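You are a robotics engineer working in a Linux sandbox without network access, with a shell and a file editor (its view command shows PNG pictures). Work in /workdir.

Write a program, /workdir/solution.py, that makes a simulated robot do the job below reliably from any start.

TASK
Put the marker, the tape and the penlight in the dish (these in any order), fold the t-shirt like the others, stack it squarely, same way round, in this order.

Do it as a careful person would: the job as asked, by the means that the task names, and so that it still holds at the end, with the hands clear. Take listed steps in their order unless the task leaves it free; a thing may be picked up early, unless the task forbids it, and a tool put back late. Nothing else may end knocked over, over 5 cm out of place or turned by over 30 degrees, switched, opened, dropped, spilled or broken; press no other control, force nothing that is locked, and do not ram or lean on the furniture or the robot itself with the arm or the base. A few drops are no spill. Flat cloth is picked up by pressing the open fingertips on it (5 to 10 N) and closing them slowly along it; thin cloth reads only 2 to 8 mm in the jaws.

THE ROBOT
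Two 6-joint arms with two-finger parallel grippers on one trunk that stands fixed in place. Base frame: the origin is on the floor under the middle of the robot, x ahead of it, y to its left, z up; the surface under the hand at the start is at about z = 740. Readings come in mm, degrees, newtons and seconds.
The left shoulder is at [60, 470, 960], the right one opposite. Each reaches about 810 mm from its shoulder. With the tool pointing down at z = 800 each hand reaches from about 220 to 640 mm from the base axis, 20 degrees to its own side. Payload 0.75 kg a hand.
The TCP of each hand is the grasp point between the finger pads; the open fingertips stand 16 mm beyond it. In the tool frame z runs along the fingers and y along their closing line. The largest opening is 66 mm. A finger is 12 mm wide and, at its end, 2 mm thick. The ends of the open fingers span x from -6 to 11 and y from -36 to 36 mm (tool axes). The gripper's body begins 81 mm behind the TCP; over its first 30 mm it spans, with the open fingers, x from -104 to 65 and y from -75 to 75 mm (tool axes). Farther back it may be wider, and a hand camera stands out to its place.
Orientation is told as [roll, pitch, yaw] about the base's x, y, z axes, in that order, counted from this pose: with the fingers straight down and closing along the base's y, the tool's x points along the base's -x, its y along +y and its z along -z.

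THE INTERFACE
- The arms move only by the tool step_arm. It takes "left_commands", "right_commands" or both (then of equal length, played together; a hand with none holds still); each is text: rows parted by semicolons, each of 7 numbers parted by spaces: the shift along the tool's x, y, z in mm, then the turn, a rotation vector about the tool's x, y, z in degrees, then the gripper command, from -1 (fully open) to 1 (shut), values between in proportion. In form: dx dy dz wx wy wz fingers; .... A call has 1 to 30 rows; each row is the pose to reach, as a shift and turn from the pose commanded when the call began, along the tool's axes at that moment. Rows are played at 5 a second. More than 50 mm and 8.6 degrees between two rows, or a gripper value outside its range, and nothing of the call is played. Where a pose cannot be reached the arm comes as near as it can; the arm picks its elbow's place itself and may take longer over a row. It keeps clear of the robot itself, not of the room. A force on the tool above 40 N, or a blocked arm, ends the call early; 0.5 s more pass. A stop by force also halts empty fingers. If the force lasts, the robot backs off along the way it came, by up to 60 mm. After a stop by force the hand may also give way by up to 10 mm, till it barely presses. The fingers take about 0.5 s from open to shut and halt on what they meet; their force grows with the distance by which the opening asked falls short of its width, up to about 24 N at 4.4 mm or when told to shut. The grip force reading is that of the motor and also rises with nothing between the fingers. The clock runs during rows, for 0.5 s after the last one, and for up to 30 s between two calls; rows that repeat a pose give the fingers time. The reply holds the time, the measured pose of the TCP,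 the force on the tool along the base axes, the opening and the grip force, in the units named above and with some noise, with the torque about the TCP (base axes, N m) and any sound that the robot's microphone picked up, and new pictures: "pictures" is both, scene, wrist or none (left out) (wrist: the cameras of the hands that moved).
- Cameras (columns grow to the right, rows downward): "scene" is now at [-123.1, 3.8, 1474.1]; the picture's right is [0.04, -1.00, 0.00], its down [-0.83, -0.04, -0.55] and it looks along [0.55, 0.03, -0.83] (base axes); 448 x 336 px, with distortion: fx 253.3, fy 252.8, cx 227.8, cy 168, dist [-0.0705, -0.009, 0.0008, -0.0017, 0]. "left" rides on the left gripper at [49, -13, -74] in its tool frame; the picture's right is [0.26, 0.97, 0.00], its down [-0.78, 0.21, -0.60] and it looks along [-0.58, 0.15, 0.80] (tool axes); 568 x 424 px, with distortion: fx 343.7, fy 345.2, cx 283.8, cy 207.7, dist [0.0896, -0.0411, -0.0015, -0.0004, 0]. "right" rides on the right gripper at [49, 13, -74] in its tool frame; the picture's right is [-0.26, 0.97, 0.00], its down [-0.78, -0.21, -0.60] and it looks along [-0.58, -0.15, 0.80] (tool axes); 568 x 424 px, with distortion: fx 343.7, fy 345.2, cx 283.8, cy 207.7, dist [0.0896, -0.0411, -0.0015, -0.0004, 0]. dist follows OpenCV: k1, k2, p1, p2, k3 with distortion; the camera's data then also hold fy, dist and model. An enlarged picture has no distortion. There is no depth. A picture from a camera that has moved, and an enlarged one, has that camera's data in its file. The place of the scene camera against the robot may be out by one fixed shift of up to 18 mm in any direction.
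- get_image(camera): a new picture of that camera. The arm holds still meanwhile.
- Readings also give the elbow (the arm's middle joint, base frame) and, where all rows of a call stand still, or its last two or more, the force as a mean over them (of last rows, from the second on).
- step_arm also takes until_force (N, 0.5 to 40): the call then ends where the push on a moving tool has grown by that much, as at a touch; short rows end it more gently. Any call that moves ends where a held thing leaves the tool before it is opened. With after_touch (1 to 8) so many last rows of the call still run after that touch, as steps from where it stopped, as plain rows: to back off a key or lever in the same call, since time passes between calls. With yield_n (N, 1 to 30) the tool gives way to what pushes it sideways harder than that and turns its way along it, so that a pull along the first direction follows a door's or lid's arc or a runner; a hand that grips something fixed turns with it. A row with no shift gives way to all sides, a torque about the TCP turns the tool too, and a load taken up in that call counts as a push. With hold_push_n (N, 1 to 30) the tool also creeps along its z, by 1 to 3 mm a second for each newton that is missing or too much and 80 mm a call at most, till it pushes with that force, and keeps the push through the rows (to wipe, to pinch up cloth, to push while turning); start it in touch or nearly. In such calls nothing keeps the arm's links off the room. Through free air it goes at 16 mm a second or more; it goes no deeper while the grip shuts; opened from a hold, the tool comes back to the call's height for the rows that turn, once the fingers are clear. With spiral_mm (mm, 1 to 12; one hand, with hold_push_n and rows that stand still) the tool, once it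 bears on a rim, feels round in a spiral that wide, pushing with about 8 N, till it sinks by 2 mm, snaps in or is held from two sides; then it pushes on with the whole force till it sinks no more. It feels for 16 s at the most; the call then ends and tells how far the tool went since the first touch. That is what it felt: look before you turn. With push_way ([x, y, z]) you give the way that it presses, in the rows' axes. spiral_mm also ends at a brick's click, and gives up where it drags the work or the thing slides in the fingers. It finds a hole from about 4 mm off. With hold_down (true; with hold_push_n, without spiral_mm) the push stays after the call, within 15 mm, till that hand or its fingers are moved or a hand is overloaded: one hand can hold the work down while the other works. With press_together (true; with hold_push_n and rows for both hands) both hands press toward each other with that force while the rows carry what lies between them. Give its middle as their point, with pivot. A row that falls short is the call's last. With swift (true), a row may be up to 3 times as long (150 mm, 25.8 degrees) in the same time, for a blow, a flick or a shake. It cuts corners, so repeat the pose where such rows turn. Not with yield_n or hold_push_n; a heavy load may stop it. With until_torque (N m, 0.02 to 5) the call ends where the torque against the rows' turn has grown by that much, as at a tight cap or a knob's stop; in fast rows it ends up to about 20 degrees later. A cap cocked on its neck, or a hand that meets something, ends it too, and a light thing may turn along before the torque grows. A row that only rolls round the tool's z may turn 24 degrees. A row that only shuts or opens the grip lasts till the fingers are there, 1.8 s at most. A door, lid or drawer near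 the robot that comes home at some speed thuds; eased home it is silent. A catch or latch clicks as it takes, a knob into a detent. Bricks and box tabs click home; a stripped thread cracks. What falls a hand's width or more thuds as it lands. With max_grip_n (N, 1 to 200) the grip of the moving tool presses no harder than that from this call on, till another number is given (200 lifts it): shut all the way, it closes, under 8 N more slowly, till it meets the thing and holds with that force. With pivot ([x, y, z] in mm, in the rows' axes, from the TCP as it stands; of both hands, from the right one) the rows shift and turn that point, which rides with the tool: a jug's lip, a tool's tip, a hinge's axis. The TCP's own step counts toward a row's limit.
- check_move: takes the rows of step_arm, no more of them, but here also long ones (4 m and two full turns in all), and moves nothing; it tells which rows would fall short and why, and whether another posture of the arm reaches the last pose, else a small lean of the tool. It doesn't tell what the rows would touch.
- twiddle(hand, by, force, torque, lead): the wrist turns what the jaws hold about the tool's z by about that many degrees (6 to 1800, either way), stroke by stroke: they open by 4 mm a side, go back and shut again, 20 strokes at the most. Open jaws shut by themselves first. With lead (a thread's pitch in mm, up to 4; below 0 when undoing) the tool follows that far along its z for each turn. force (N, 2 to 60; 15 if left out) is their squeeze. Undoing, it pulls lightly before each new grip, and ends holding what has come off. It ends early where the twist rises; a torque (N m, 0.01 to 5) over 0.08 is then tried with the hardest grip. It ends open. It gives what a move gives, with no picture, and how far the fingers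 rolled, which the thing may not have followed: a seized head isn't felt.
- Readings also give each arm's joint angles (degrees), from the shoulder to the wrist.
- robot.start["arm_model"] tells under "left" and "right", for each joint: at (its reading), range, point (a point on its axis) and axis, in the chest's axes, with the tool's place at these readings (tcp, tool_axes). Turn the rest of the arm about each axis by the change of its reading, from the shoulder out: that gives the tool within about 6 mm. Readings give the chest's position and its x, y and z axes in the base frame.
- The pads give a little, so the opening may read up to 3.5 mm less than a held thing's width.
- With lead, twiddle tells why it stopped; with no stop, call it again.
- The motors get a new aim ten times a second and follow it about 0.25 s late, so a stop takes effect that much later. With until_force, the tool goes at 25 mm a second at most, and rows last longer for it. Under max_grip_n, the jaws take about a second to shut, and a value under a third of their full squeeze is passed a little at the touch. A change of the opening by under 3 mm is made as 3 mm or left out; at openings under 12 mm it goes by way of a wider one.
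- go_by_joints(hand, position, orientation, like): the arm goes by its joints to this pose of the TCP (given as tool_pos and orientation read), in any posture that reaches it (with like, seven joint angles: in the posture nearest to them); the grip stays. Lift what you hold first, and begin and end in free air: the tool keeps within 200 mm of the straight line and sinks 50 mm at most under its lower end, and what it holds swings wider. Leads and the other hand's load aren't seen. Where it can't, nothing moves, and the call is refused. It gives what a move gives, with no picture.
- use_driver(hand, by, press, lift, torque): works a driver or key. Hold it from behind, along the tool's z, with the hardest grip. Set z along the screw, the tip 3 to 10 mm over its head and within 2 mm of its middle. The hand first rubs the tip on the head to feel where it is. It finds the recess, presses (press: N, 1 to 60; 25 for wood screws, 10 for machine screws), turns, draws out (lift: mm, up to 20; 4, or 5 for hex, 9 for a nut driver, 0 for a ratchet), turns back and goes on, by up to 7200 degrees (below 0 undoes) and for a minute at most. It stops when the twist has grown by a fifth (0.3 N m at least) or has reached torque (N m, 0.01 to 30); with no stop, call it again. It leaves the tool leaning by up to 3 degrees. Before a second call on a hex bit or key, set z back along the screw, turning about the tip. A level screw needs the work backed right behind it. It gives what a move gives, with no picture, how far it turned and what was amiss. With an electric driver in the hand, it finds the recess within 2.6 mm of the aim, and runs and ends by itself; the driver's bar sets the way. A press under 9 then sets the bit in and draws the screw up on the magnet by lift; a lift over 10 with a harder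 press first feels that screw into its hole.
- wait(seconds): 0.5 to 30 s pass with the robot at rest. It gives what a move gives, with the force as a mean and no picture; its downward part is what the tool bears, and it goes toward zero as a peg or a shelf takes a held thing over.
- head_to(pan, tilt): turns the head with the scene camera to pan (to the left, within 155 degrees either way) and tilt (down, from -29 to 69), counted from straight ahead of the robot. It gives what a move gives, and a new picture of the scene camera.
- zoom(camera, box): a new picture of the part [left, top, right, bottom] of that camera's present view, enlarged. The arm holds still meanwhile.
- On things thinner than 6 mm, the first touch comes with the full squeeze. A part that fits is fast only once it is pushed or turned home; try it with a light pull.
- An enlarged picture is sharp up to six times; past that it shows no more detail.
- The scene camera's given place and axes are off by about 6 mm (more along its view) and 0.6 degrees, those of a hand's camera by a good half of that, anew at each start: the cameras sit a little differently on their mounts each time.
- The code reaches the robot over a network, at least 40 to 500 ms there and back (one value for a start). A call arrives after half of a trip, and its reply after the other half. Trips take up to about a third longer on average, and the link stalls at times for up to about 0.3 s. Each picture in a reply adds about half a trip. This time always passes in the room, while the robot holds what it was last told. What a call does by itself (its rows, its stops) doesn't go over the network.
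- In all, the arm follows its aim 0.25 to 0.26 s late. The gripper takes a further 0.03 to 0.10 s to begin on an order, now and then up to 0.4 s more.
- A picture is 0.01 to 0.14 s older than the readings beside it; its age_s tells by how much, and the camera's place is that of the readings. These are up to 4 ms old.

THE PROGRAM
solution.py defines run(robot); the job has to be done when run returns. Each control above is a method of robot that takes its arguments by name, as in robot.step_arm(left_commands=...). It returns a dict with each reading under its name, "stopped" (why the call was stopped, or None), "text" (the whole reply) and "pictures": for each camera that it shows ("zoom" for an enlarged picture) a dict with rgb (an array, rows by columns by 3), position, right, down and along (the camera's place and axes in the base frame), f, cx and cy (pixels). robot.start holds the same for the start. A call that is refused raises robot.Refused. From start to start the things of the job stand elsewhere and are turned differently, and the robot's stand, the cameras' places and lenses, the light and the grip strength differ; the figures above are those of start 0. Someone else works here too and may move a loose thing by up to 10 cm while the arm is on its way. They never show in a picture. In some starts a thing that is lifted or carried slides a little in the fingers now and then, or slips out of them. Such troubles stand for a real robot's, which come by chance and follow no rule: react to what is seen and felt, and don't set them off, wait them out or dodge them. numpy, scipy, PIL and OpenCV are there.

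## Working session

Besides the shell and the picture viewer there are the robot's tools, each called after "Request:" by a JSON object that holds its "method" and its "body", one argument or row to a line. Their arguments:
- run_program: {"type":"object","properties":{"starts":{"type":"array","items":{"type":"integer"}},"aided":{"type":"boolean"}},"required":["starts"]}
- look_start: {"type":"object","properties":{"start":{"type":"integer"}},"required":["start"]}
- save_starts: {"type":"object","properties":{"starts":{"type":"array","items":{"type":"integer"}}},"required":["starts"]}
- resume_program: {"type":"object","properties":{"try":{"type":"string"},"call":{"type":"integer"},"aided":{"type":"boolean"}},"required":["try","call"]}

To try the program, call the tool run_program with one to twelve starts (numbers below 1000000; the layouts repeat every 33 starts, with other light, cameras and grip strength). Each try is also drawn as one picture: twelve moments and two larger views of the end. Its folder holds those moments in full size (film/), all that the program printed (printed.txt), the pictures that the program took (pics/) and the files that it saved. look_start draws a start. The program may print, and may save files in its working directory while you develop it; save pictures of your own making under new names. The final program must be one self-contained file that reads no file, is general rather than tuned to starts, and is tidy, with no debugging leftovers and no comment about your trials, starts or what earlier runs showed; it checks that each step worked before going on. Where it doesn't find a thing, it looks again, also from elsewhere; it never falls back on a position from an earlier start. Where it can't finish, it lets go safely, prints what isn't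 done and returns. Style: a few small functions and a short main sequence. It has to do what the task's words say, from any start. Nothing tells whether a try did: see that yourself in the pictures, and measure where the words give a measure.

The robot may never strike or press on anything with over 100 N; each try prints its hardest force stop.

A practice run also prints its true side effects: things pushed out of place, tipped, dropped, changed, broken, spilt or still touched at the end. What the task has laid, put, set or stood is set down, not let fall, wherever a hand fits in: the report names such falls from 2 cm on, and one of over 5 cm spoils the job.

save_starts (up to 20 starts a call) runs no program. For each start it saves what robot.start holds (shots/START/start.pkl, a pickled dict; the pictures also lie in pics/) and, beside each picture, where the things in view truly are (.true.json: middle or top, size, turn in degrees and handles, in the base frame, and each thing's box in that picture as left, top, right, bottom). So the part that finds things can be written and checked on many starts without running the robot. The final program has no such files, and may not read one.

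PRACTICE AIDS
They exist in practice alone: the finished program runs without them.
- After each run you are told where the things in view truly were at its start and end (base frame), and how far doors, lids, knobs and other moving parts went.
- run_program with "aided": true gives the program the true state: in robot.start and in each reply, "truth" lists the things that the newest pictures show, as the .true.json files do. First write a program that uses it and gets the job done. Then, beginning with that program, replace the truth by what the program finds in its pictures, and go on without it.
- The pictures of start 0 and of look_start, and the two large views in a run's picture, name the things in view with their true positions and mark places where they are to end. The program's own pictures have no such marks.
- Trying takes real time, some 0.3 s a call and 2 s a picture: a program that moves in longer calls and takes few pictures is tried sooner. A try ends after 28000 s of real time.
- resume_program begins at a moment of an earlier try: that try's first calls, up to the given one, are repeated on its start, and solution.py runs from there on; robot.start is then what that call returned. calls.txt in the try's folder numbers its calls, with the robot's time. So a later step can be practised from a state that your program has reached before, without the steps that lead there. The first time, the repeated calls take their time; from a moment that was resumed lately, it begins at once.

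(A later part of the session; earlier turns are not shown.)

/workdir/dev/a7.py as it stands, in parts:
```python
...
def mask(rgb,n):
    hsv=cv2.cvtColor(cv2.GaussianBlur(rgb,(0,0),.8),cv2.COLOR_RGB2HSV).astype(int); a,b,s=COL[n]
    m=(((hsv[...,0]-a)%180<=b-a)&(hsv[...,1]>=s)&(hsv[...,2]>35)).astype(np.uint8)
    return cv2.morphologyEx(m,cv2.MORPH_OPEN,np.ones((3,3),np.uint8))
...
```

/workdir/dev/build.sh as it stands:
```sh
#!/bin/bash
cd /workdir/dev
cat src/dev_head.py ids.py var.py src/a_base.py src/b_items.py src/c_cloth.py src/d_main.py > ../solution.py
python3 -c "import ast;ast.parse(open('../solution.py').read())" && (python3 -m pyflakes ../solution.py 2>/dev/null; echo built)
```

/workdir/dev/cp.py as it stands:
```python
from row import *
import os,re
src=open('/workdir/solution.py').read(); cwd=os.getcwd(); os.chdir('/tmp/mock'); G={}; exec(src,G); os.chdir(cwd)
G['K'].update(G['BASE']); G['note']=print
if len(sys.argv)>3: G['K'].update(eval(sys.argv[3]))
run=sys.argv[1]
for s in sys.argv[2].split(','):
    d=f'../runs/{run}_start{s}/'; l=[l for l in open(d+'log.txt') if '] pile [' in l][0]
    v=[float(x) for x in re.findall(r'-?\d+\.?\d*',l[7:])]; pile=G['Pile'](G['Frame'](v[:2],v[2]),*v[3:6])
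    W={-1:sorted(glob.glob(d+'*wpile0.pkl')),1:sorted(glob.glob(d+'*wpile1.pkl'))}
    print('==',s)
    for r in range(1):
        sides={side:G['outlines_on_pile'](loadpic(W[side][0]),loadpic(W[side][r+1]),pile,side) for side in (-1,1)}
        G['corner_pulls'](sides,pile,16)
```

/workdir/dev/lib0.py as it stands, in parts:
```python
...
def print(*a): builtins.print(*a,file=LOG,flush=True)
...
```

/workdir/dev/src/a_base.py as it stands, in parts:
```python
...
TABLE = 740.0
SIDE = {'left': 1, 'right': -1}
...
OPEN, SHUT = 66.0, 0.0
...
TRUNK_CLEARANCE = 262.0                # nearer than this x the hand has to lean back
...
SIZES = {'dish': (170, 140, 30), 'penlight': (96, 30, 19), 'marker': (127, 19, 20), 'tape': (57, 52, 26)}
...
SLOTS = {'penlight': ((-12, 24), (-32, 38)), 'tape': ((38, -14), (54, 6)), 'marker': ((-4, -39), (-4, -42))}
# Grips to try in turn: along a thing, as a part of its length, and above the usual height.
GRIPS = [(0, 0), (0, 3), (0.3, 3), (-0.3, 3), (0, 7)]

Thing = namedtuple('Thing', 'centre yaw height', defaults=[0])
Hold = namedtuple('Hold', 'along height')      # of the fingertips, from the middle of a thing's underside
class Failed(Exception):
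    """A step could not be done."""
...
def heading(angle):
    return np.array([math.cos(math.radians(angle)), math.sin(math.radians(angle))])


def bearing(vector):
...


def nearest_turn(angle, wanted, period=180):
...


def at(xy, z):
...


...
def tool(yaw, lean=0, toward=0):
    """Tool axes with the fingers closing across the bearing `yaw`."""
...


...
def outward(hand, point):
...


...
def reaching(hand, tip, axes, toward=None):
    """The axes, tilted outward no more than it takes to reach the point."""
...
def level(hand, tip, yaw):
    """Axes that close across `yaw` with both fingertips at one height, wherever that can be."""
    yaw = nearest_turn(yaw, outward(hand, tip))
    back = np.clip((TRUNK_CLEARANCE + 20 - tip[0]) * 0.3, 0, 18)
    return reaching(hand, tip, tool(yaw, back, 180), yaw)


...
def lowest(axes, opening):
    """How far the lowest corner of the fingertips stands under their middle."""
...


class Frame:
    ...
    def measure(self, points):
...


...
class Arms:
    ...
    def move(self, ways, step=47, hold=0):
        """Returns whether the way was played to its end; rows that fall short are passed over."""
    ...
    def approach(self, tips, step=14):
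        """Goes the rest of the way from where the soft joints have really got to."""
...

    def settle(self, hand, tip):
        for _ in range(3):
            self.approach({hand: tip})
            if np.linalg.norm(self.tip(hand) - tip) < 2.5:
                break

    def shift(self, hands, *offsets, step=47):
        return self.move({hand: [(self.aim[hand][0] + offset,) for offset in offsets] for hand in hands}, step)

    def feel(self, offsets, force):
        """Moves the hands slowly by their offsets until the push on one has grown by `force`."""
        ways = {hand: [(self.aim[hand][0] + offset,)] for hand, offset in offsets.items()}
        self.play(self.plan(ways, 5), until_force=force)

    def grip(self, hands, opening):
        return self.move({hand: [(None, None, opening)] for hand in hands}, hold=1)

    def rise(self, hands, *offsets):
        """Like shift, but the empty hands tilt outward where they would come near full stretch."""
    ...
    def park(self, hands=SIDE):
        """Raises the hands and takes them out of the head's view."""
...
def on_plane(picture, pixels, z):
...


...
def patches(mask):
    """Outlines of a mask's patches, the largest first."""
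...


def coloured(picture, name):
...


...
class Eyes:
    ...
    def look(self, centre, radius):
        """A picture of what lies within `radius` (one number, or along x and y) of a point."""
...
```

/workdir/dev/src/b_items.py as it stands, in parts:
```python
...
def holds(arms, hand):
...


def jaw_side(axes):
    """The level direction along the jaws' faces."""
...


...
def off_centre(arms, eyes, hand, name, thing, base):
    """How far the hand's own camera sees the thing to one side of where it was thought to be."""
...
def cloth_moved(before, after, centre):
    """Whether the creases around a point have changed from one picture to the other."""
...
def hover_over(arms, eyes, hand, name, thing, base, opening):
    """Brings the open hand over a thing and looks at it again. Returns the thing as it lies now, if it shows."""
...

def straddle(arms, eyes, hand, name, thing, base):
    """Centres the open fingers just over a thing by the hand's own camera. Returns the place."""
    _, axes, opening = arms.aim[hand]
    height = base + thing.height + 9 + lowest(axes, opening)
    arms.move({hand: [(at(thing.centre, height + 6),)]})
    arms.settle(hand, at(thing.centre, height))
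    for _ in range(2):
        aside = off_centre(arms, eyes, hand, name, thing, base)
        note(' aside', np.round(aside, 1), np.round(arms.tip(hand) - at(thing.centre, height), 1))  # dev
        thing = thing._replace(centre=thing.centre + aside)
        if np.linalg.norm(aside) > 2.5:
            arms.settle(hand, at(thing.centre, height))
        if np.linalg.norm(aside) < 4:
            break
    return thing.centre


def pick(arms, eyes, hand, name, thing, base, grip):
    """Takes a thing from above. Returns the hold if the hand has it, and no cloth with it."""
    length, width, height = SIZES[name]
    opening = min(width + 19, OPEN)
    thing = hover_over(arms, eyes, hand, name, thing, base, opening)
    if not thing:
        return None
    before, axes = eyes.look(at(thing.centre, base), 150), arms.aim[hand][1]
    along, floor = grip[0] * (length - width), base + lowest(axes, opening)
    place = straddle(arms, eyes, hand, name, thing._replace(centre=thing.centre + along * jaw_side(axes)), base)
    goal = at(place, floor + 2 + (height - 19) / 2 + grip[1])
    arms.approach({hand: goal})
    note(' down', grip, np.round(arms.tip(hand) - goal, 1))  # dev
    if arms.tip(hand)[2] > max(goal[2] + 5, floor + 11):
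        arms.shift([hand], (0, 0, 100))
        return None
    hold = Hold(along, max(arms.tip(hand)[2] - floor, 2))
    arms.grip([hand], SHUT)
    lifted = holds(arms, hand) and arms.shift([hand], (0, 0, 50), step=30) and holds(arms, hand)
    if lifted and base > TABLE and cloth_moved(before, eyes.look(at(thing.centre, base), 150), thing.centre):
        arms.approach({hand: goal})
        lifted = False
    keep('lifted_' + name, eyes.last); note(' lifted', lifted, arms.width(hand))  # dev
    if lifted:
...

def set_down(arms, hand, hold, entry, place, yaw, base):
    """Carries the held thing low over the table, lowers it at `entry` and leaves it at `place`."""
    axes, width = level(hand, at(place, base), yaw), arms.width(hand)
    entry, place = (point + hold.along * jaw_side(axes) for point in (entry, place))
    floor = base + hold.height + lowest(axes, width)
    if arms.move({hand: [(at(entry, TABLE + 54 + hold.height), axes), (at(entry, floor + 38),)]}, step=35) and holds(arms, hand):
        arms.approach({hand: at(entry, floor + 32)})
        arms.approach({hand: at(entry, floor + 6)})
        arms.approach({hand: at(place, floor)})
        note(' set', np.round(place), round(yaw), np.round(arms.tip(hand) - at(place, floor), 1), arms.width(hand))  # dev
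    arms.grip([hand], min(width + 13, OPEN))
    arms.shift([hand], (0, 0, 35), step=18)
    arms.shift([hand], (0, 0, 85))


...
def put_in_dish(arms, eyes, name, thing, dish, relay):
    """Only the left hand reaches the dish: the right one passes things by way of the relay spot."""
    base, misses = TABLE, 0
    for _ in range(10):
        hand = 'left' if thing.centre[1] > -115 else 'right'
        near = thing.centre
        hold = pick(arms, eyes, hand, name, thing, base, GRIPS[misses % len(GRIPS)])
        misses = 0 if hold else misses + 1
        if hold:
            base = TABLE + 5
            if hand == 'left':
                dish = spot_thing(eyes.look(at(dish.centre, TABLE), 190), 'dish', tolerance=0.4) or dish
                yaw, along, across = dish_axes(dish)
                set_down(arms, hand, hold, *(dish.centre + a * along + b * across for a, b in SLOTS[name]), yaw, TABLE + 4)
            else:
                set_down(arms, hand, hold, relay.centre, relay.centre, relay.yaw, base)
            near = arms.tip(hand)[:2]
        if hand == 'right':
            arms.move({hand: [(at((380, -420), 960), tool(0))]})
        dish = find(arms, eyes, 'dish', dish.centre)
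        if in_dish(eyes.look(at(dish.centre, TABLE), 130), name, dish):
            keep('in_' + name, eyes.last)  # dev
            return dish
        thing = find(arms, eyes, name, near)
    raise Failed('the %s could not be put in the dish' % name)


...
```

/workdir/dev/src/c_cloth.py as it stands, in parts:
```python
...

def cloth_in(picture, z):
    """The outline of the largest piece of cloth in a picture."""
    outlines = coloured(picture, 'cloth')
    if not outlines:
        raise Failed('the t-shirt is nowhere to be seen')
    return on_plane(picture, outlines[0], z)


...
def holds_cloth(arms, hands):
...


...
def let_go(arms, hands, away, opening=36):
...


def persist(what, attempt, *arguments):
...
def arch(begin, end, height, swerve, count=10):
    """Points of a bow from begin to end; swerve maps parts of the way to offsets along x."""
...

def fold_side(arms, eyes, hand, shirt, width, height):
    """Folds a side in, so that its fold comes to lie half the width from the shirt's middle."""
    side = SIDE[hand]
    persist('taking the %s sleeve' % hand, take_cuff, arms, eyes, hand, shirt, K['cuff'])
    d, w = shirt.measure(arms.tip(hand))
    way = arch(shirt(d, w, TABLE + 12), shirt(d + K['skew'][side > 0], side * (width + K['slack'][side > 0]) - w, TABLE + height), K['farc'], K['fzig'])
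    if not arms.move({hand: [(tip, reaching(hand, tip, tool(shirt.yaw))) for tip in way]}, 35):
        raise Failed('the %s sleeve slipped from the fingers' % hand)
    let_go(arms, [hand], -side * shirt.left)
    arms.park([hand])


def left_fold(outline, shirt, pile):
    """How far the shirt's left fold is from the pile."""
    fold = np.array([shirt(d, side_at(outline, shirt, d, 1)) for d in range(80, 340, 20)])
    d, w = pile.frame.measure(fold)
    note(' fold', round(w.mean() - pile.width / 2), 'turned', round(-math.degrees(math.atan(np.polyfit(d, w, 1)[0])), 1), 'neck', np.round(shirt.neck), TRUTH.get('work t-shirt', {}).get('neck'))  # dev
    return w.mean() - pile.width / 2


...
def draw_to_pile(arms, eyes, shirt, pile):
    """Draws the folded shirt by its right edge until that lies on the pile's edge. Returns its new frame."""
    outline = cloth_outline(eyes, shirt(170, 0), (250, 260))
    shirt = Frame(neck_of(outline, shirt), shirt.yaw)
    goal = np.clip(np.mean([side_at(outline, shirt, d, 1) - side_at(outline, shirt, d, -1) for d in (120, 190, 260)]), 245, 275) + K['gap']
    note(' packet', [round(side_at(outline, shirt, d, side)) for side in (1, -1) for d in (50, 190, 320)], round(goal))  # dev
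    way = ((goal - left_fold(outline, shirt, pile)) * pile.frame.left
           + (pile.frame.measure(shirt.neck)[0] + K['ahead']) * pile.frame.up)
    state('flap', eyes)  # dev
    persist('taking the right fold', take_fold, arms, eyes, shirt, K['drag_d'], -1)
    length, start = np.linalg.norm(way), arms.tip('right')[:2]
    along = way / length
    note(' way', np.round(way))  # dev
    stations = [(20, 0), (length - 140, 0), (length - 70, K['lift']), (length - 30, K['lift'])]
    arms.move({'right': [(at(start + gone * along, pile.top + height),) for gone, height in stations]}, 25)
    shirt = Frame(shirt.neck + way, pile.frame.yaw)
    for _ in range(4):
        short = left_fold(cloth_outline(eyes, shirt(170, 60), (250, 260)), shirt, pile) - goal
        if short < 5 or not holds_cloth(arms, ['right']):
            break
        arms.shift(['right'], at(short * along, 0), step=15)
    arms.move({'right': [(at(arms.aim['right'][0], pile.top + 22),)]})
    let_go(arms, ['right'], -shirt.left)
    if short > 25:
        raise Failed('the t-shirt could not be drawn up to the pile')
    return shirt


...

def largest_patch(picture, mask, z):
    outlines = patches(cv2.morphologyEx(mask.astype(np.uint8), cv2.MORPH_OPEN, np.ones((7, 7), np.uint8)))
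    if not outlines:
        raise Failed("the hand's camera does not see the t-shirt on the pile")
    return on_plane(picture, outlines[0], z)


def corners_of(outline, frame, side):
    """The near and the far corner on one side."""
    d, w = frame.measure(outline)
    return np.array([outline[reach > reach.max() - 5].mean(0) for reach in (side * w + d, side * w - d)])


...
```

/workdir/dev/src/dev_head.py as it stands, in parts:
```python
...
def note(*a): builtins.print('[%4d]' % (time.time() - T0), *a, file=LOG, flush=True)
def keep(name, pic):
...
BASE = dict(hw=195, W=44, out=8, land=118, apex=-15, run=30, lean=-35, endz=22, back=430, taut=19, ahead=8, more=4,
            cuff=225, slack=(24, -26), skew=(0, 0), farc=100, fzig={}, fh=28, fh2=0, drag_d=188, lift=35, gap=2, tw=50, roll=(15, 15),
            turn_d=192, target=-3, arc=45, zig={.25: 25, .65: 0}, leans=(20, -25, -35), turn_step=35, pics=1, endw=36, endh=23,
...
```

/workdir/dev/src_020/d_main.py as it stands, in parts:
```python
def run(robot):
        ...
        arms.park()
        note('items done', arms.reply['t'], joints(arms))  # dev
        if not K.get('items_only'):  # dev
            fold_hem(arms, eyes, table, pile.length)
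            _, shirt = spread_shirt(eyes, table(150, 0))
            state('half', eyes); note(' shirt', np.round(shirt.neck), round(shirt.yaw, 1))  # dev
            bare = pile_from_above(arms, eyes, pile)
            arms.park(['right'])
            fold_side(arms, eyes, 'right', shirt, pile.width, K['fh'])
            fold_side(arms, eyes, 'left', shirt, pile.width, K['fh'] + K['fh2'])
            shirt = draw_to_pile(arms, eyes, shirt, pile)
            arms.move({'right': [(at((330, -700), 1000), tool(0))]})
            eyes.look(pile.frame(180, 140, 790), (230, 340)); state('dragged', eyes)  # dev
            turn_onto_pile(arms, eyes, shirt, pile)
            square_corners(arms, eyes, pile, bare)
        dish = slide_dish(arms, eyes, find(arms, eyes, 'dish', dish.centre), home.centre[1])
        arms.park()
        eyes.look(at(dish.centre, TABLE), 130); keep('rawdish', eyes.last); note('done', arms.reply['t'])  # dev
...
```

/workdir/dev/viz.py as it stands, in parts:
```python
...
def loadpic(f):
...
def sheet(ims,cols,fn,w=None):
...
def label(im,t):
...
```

```bash
cd /workdir/dev; for s in 23 16 24 29; do echo == $s; sed -n '/pick left tape/,/pick right marker/p' ../runs/021_start$s/log.txt | grep -E "pick|aside|down|STOP| set" | cut -c8-150; done;  echo == 14; sed -n '/pick left marker/,/items done/p' ../runs/021_start14/log.txt | grep -E "pick|aside|down|STOP| set" | cut -c8-190;  python3 - <<'EOF'
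from viz import *
ims=[]
for run,pat,n in (('021_start23','*_hand_tape.pkl',5),('021_start16','*_hand_tape.pkl',5),('021_start24','*_hand_tape.pkl',5)):
    for f in sorted(glob.glob(f'../runs/{run}/{pat}'),key=lambda f:int(f.split('/')[-1].split('_')[0]))[1:n]:
        p=loadpic(f); ims.append(label(cv2.resize(p['rgb'],(360,270)),run[4:]+f.split('/')[-1][:8]))
sheet(ims,4,'out/b.png')
EOF
```

```text
== 23
pick left tape [418.  -6.] 104 (array([416.,  -5.]), 105, 26) {'centre': [416.0, -3.0, 756.0], 'yaw': -77.0}
 aside [-3.5 -0.9] [-0.5  1.   0.7]
 down (0, 0) [ 2.5 -4.1  8.1]
pick left tape [420.  -5.] 106 (array([416.,  -5.]), 105, 26) {'centre': [416.0, -3.0, 756.0], 'yaw': -77.0}
 aside [-3.8 -1. ] [ 0.9 -1.9  7.6]
 down (0, 3) [ 1.1 -3.2 10.6]
pick left tape [420.  -5.] 106 (array([415.,  -6.]), 105, 26) {'centre': [416.0, -3.0, 756.0], 'yaw': -77.0}
 aside [-2.9 -0.7] [-1.5  0.7  0.9]
 down (0.3, 3) [ 2.1 -2.8 13.7]
pick left tape [420.  -5.] 106 (array([416.,  -5.]), 106, 26) {'centre': [416.0, -3.0, 756.0], 'yaw': -77.0}
 aside [-4.5 -1.3] [-0.5 -0.3  1.7]
 aside [0.6 0.2] [ 1.3 -1.1 -0.4]
 down (-0.3, 3) [ 0.9 -1.9  4.6]
 set [351. 391.] 2 [-5.3 -0.2 -0.8] 51.5
pick right marker [ 296. -335.] 156 (array([ 297., -336.]), 156, 20) {'centre': [297.0, -334.0, 751.0], 'yaw': -24.0}
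== 16
pick left tape [425.   1.] 109 (array([422.,   1.]), 112, 26) {'centre': [420.0, -2.0, 756.0], 'yaw': -71.0}
 aside [-3.8 -1.5] [-0.8  1.9 -0.8]
 aside [0.5 0.2] [-0.6  0.2 -0.6]
 down (0, 0) [ 1.2 -4.6 15.4]
pick left tape [425.   1.] 109 (array([421.,   1.]), 109, 26) {'centre': [420.0, -2.0, 756.0], 'yaw': -71.0}
 aside [-2.5 -0.9] [-2.2  1.3 -4.9]
 down (0, 3) [ 0.3 -2.8  5.8]
pick left tape [425.   1.] 110 (array([422.,   1.]), 112, 26) {'centre': [420.0, -2.0, 756.0], 'yaw': -71.0}
 aside [-3.6 -1.4] [ 0.7 -1.   4.3]
 down (0.3, 3) [ 1.6 -3.8 16. ]
pick left tape [425.   1.] 111 (array([422.,   1.]), 112, 26) {'centre': [420.0, -2.0, 756.0], 'yaw': -71.0}
 aside [-3.4 -1.3] [-0.2  1.7 -1.5]
 down (-0.3, 3) [ 2.4 -0.7  4.5]
 set [362. 435.] -8 [-1.6 -1.6  0.5] 51.8
pick right marker [ 287. -314.] 186 (array([ 287., -314.]), 6, 20) {'centre': [287.0, -315.0, 751.0], 'yaw': 5.0}
== 24
pick left tape [426.  -2.] 108 (array([423.,  -2.]), 109, 26) {'centre': [423.0, -3.0, 756.0], 'yaw': -72.0}
 aside [-0.6 -0.2] [ 3.  -1.8 10. ]
 down (0, 0) [ 3.5 -2.2  6.3]
pick left tape [426.  -2.] 108 (array([423.,  -2.]), 109, 26) {'centre': [423.0, -3.0, 756.0], 'yaw': -72.0}
 aside [-1.1 -0.4] [ 0.   1.5 -0.7]
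 down (0, 3) [2.9 0.1 7.6]
pick left tape [426.  -2.] 109 (array([423.,  -2.]), 109, 26) {'centre': [423.0, -3.0, 756.0], 'yaw': -72.0}
 aside [-0.4 -0.1] [-0.3 -0.2 -0.1]
 down (0.3, 3) [-0.7 -2.6  5.4]
pick left tape [426.  -2.] 108 (array([422.,  -2.]), 109, 26) {'centre': [423.0, -3.0, 756.0], 'yaw': -72.0}
 aside [0.1 0. ] [-1.8 -1.4 -0.3]
 down (-0.3, 3) [-0.8 -1.3  1.6]
 set [364. 439.] 1 [-2.6 -3.4  1.2] 51.6
pick right marker [ 276. -312.] 13 (array([ 276., -312.]), 12, 20) {'centre': [272.0, -314.0, 751.0], 'yaw': 12.0}
== 29
pick left tape [415.   1.] 106 (array([411.,   1.]), 106, 26) {'centre': [412.0, 0.0, 756.0], 'yaw': -75.0}
 aside [1.6 0.4] [-1.5 -0.3  1.6]
 down (0, 0) [ 1.8 -2.   9.3]
pick left tape [416.   1.] 106 (array([412.,   1.]), 109, 26) {'centre': [412.0, 0.0, 756.0], 'yaw': -75.0}
 aside [0.3 0.1] [-1.4 -0.6  0.6]
 down (0, 3) [ 2.  -2.9 10.8]
pick left tape [416.   1.] 106 (array([411.,   1.]), 106, 26) {'centre': [412.0, 0.0, 756.0], 'yaw': -75.0}
 aside [1.6 0.5] [ 1.3 -2.9  8.4]
 down (0.3, 3) [ 1.  -1.7  2.9]
 set [406. 410.] 7 [ 1.1 -8.7  5.4] 51.6
pick right marker [ 321. -353.] 180 (array([ 321., -354.]), 180, 20) {'centre': [322.0, -353.0, 751.0], 'yaw': -1.0}
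== 14
pick left marker [418.  -6.] 107 (array([415.,  -6.]), 107, 20) {'centre': [416.0, -5.0, 755.0], 'yaw': 107.0}
 aside [-3.7 -1.1] [ 0.6 -2.6  6. ]
 down (0, 0) [ 3.  -4.3 12.8]
pick left marker [418.  -6.] 107 (array([415.,  -6.]), 107, 20) {'centre': [416.0, -5.0, 755.0], 'yaw': 107.0}
 aside [-3.3 -1. ] [-0.5 -0.   0.3]
 down (0, 3) [ 0.3 -2.1  7.1]
pick left marker [418.  -6.] 106 (array([415.,  -6.]), 107, 20) {'centre': [416.0, -5.0, 755.0], 'yaw': 107.0}
 aside [-3.4 -1. ] [ 2.4 -3.2  4.1]
 down (0.3, 3) [ 4.1 -6.6 17.2]
pick left marker [418.  -6.] 107 (array([415.,  -6.]), 107, 20) {'centre': [416.0, -5.0, 755.0], 'yaw': 107.0}
STOP 220.6 None 2 ['left hand out of reach, approached as far as the arm can: row 2 (row 2: joint 2 at its end (1 is at the shoulder); short by 36.0 mm and 0.0 degrees)'] {'left': (ar
STOP 222.4 None 6 ['left hand out of reach, approached as far as the arm can: row 5 (row 5: joint 2 at its end (1 is at the shoulder); short by 7.0 mm and 0.0 degrees)'] {'left': (arr
STOP 224.3 None 2 ['left hand out of reach, approached as far as the arm can: row 1 (row 1: joint 2 at its end (1 is at the shoulder); short by 6.0 mm and 0.0 degrees)'] {'left': (arr
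STOP 225.3 None 2 ['left hand out of reach, approached as far as the arm can: row 1 (row 1: joint 2 at its end (1 is at the shoulder); short by 6.0 mm and 0.0 degrees)'] {'left': (arr
STOP 227.4 None 2 ['left hand out of reach, approached as far as the arm can: row 1 (row 1: joint 2 at its end (1 is at the shoulder); short by 10.0 mm and 0.0 degrees)'] {'left': (ar
STOP 228.6 None 2 ['left hand out of reach, approached as far as the arm can: row 1 (row 1: joint 2 at its end (1 is at the shoulder); short by 4.0 mm and 0.0 degrees)'] {'left': (arr
STOP 229.6 None 1 ['left hand out of reach, approached as far as the arm can: row 1 (row 1: joint 2 at its end (1 is at the shoulder); short by 6.0 mm and 0.0 degrees)'] {'left': (arr
 aside [-3.4 -1. ] [-1.2 -0.5  1.4]
 down (-0.3, 3) [-1.1  1.1 -2. ]
 set [341. 390.] 3 [0.3 1.  0.3] 16.6
```

View /workdir/dev/out/b.png

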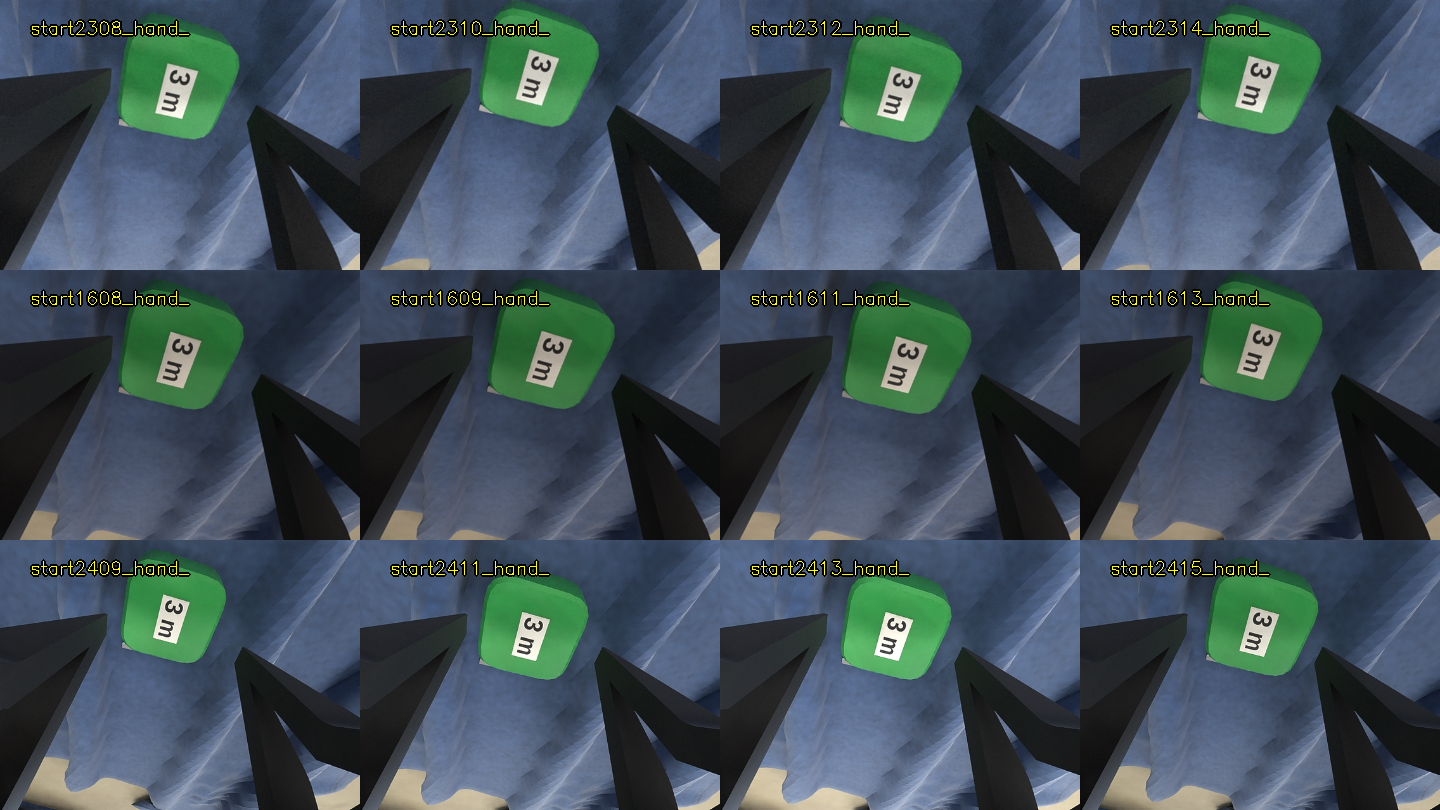

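```bash
cd /workdir/dev; cp -r src src_021; python3 - <<'EOF'
p='src/a_base.py'; s=open(p).read()
a=s.index('    def settle('); b=s.index('    def shift(')
s=s[:a]+'''    def settle(self, hand, tip):
        """Comes down to a point until it is met, each time from above, so that the joints stick alike."""
        for _ in range(3):
            error = tip - self.tip(hand)
            if np.linalg.norm(error) < 2.5:
                break
            self.move({hand: [(self.aim[hand][0] + error + (0, 0, 25),), (self.aim[hand][0] + error,)]}, 14, 1)

    def lower(self, hand, tip):
        """Lets the hand down to a point. Returns how far above it the hand stays."""
        self.approach({hand: tip})
        for _ in range(2):
            above = self.tip(hand)[2] - tip[2]
            if above > 2:
                self.move({hand: [(self.aim[hand][0] - (0, 0, min(above, 6)),)]}, hold=2)
        return self.tip(hand)[2] - tip[2]

'''+s[b:]
s=s.replace('''    """Axes that close across `yaw` with both fingertips at one height, wherever that can be."""
    yaw = nearest_turn(yaw, outward(hand, tip))
    back = np.clip((TRUNK_CLEARANCE + 20 - tip[0]) * 0.3, 0, 18)
    return reaching(hand, tip, tool(yaw, back, 180), yaw)
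''','''    """Axes that close across `yaw` and reach the point with the two fingertips at nearly one height."""
    yaw = nearest_turn(yaw, outward(hand, tip))
    back = np.clip((TRUNK_CLEARANCE + 20 - tip[0]) * 0.3, 0, 18)
    return reaching(hand, tip, tool(yaw, back, 180), yaw + bearing(heading(outward(hand, tip) - yaw) * (1, 0.1)))
''')
a=s.index('# Grips to try'); b=s.index('Thing = namedtuple')
s=s[:a]+'\n'+s[b:]
open(p,'w').write(s)

p='src/b_items.py'; s=open(p).read()
a=s.index('def straddle('); b=s.index('def set_down(')
s=s[:a]+'''def straddle(arms, eyes, hand, name, thing, base):
    """Centres the open fingers just over a thing by the hand's own camera. Returns the place."""
    axes = level(hand, at(thing.centre, base), thing.yaw)
    height = base + thing.height + 9 + lowest(axes, arms.aim[hand][2])
    arms.move({hand: [(at(thing.centre, height + 45), axes), (at(thing.centre, height + 6),)]}, 25, 1)
    arms.settle(hand, at(thing.centre, height))
    for _ in range(2):
        aside = off_centre(arms, eyes, hand, name, thing, base)
        note(' aside', np.round(aside, 1), np.round(arms.tip(hand) - at(thing.centre, height), 1))  # dev
        thing = thing._replace(centre=thing.centre + aside)
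        arms.settle(hand, at(thing.centre, height))
        if np.linalg.norm(aside) < 4:
            break
    return thing.centre


def pick(arms, eyes, hand, name, thing, base):
    """Takes a thing from above: lower after a miss, higher and elsewhere if cloth came with it. Returns the hold."""
    length, width, height = SIZES[name]
    opening, along, above = min(width + 19, OPEN), 0, 1 + (height - 19) / 2
    for _ in range(4):
        thing = hover_over(arms, eyes, hand, name, thing, base, opening)
        if not thing:
            break
        before, offset = eyes.look(at(thing.centre, base), 150), along * heading(thing.yaw)
        place = straddle(arms, eyes, hand, name, thing._replace(centre=thing.centre + offset), base)
        axes = arms.aim[hand][1]
        goal = at(place, base + above + lowest(axes, opening))
        short = arms.lower(hand, goal)
        note(' down', (along, above), np.round(arms.tip(hand) - goal, 1))  # dev
        if short < 8:
            arms.grip([hand], SHUT)
            lifted = holds(arms, hand) and arms.shift([hand], (0, 0, 50), step=30) and holds(arms, hand)
            snagged = lifted and base > TABLE and cloth_moved(before, eyes.look(at(thing.centre, base), 150), thing.centre)
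            keep('lifted_' + name, eyes.last); note(' lifted', bool(lifted and not snagged), arms.width(hand))  # dev
            if not lifted:
                above = max(above - 3, -3)
            elif snagged:
                arms.approach({hand: goal})
                along, above = math.copysign(0.3 * (length - width), -along), above + 3
            else:
                return Hold(offset @ jaw_side(axes), max(above + short, 2))
            arms.grip([hand], opening)
        arms.shift([hand], (0, 0, 95))
    return None


'''+s[b:]
s=s.replace('''    base, misses = TABLE, 0
    for _ in range(10):''','''    base = TABLE
    for _ in range(7):''').replace(", GRIPS[misses % len(GRIPS)])\n        misses = 0 if hold else misses + 1\n",")\n")
open(p,'w').write(s)

p='src/c_cloth.py'; s=open(p).read()
a=s.index('def fold_side('); b=s.index('def left_fold(')
s=s[:a]+'''def side_fold(eyes, shirt, side):
    """How far from the shirt's middle a side's fold lies; the arm may hide a part of it."""
    picture = eyes.look(shirt(170, 110 * side), (220, 130))
    keep('sidefold', picture)  # dev
    d, w = shirt.measure(on_plane(picture, np.concatenate(coloured(picture, 'cloth') or [np.zeros((1, 1, 2))]), TABLE + 5))
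    return np.percentile([(side * w)[abs(d - line) < 12].max(initial=0) for line in range(50, 330, 20)], 75)


def fold_side(arms, eyes, hand, shirt, line):
    """Folds a side in by its sleeve, and draws that on until the fold lies so far from the shirt's middle."""
    side = SIDE[hand]
    persist('taking the %s sleeve' % hand, take_cuff, arms, eyes, hand, shirt, K['cuff'])
    d, w = shirt.measure(arms.tip(hand))
    way = arch(shirt(d, w, TABLE + 12), shirt(d + K['skew'][side > 0], side * (2 * line + K['slack']) - w, TABLE + K['fh']), K['farc'], {})
    arms.move({hand: [(tip, reaching(hand, tip, tool(shirt.yaw))) for tip in way]}, 35, 1)
    for _ in range(3):
        if not holds_cloth(arms, [hand]):
            raise Failed('the %s sleeve slipped from the fingers' % hand)
        outside = side_fold(eyes, shirt, side) - line
        note(' flap', hand, round(line), round(outside, 1), np.round(shirt.measure(arms.tip(hand))))  # dev
        if outside < 3:
            break
        tip = arms.aim[hand][0] - at(side * min(2 * outside, 30) * shirt.left, 0)
        arms.move({hand: [(tip, reaching(hand, tip, tool(shirt.yaw)))]}, 15, 1)
    let_go(arms, [hand], -side * shirt.left)
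    arms.park([hand])


'''+s[b:]
s=s.replace("for d in (120, 190, 260)]), 245, 275)","for d in (120, 190, 260)]), 235, 265)")
a=s.index('def largest_patch('); b=s.index('def corners_of(')
s=s[:a]+'''def large_patches(picture, mask, z):
    """The outline of what a mask covers, though the fingers may cut it in two."""
    outlines = patches(cv2.morphologyEx(mask.astype(np.uint8), cv2.MORPH_OPEN, np.ones((7, 7), np.uint8)))
    if not outlines:
        raise Failed("the hand's camera does not see the t-shirt on the pile")
    return on_plane(picture, np.concatenate([o for o in outlines if cv2.contourArea(o) > cv2.contourArea(outlines[0]) / 6]), z)


'''+s[b:]
s=s.replace('largest_patch(','large_patches(')
open(p,'w').write(s)
p='src/d_main.py'; s=open(p).read()
s=s.replace("fold_side(arms, eyes, 'right', shirt, pile.width, K['fh'])","fold_side(arms, eyes, 'right', shirt, K['lines'][0])").replace("fold_side(arms, eyes, 'left', shirt, pile.width, K['fh'] + K['fh2'])","fold_side(arms, eyes, 'left', shirt, K['lines'][1])")
open(p,'w').write(s)
p='src/dev_head.py'; s=open(p).read()
s=s.replace("slack=(24, -26), skew=(0, 0), farc=100, fzig={}, fh=28, fh2=0,","slack=22, lines=(135, 113), skew=(0, 0), farc=100, fh=28,")
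open(p,'w').write(s)
EOF
sed -i "s/largest_patch/large_patches/" wv.py; ./build.sh; python3 wv.py 021 25,14,24,26,29,23 0,1 4 390; python3 cp.py 021 25,24,26
```

```text
built
== 25
 pull 309 32 -41 36 -10
 pull 60 14 -48 22 8
== 24
 pull 326 29 -28 28 12
 pull 60 66 -18 59 18
== 26
 pull 327 32 -26 29 4
 pull 60 58 -18 51 10
```

View /workdir/dev/out/b.png

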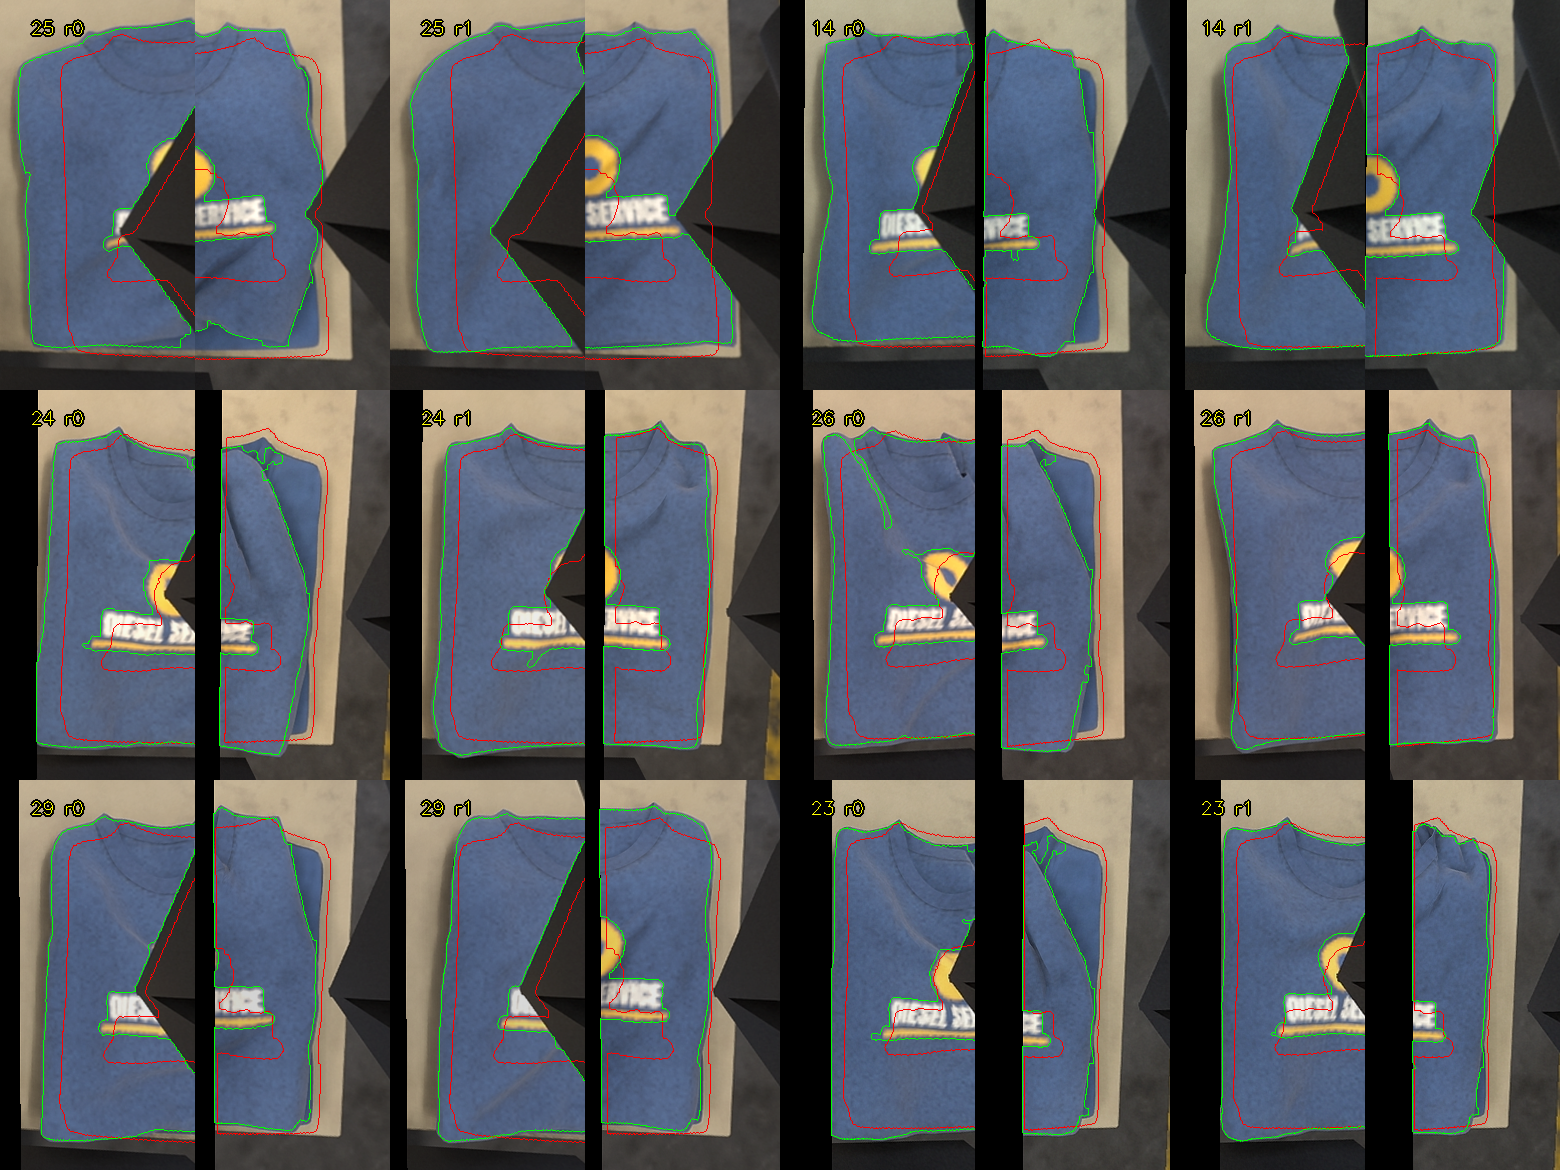

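```bash
cd /workdir/dev; cat > var.py <<'EOF'
A=dict(); B=dict(lines=(128,113)); C=dict(lines=(138,108)); D=dict(gap=-8)
VAR={28:A,30:A,25:A,2:A, 32:B,6:B,18:B, 0:C,13:C, 21:D,20:D,7:D}
EOF
./build.sh; ITEMS=1 python3 mock.py 2 3; grep -E "flap|packet" /tmp/mock/log.txt | cut -c1-100 | tail -8; python3 - <<'EOF'
import os,numpy as np
os.chdir('/tmp/mock'); G={}; exec(open('/workdir/solution.py').read(),G)
for h,p,y in (('left',(647,404,740),83),('left',(623,333,740),114),('left',(413,-2,745),107),('right',(413,-2,745),107),('left',(420,-35,745),107),('left',(700,404,740),83),('left',(700,404,740),60),('left',(395,18,745),108)):
    a=G['level'](h,np.array(p,float),y); print(h,p,y,'lean',round(np.degrees(np.arccos(-a[2,2]))),'tip diff',round(abs(a[2,1])*50,1),'yaw',round(G['bearing'](a[:,1])))
EOF
```

```text
built
2 124 183.70000000000007
3 124 184.10000000000008
[   0]  flap right 135 380.9 [225.  14.]
[   0]  flap right 135 380.9 [225.  44.]
[   0]  flap right 135 380.9 [225.  74.]
[   0]  flap left 113 229.7 [225. -55.]
[   0]  flap left 113 229.7 [225. -85.]
[   0]  flap left 113 229.7 [ 225. -115.]
[   0]  packet [120, 123, 121, -232, -357, -251] 267
[   0] flap {'cor': [[526, -438, 793], [191, -448, 797], [193, -677, 777], [507, -723, 799]]} None
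left (647, 404, 740) 83 lean 2 tip diff 1.7 yaw 173
left (623, 333, 740) 114 lean 0 tip diff 0.0 yaw 24
left (413, -2, 745) 107 lean 2 tip diff 0.1 yaw 17
right (413, -2, 745) 107 lean 1 tip diff 0.1 yaw -163
left (420, -35, 745) 107 lean 11 tip diff 0.3 yaw 17
left (700, 404, 740) 83 lean 17 tip diff 14.4 yaw 173
left (700, 404, 740) 60 lean 33 tip diff 5.9 yaw 148
left (395, 18, 745) 108 lean 0 tip diff 0.0 yaw 18
```

```bash
cd /workdir/dev; python3 - <<'EOF'
p='src/c_cloth.py'; s=open(p).read()
s=s.replace("""    d, w = shirt.measure(on_plane(picture, np.concatenate(coloured(picture, 'cloth') or [np.zeros((1, 1, 2))]), TABLE + 5))
    return np.percentile([(side * w)[abs(d - line) < 12].max(initial=0) for line in range(50, 330, 20)], 75)
""","""    d, w = shirt.measure(cloth_in(picture, TABLE + 5, pieces=3))
    return np.percentile([(side * w)[(abs(d - line) < 12) & (abs(w) < 210)].max(initial=0) for line in range(50, 330, 20)], 75)
""")
s=s.replace('''def cloth_in(picture, z):
    """The outline of the largest piece of cloth in a picture."""''','''def cloth_in(picture, z, pieces=1):
    """The outline of the largest piece or pieces of cloth in a picture."""''').replace('''nowhere to be seen')
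    return on_plane(picture, outlines[0], z)''','''nowhere to be seen')
    return on_plane(picture, np.concatenate(outlines[:pieces]), z)''')
open(p,'w').write(s)
EOF
./build.sh; python3 mock.py 2
```

```text
built
2 118 177.90000000000006
```

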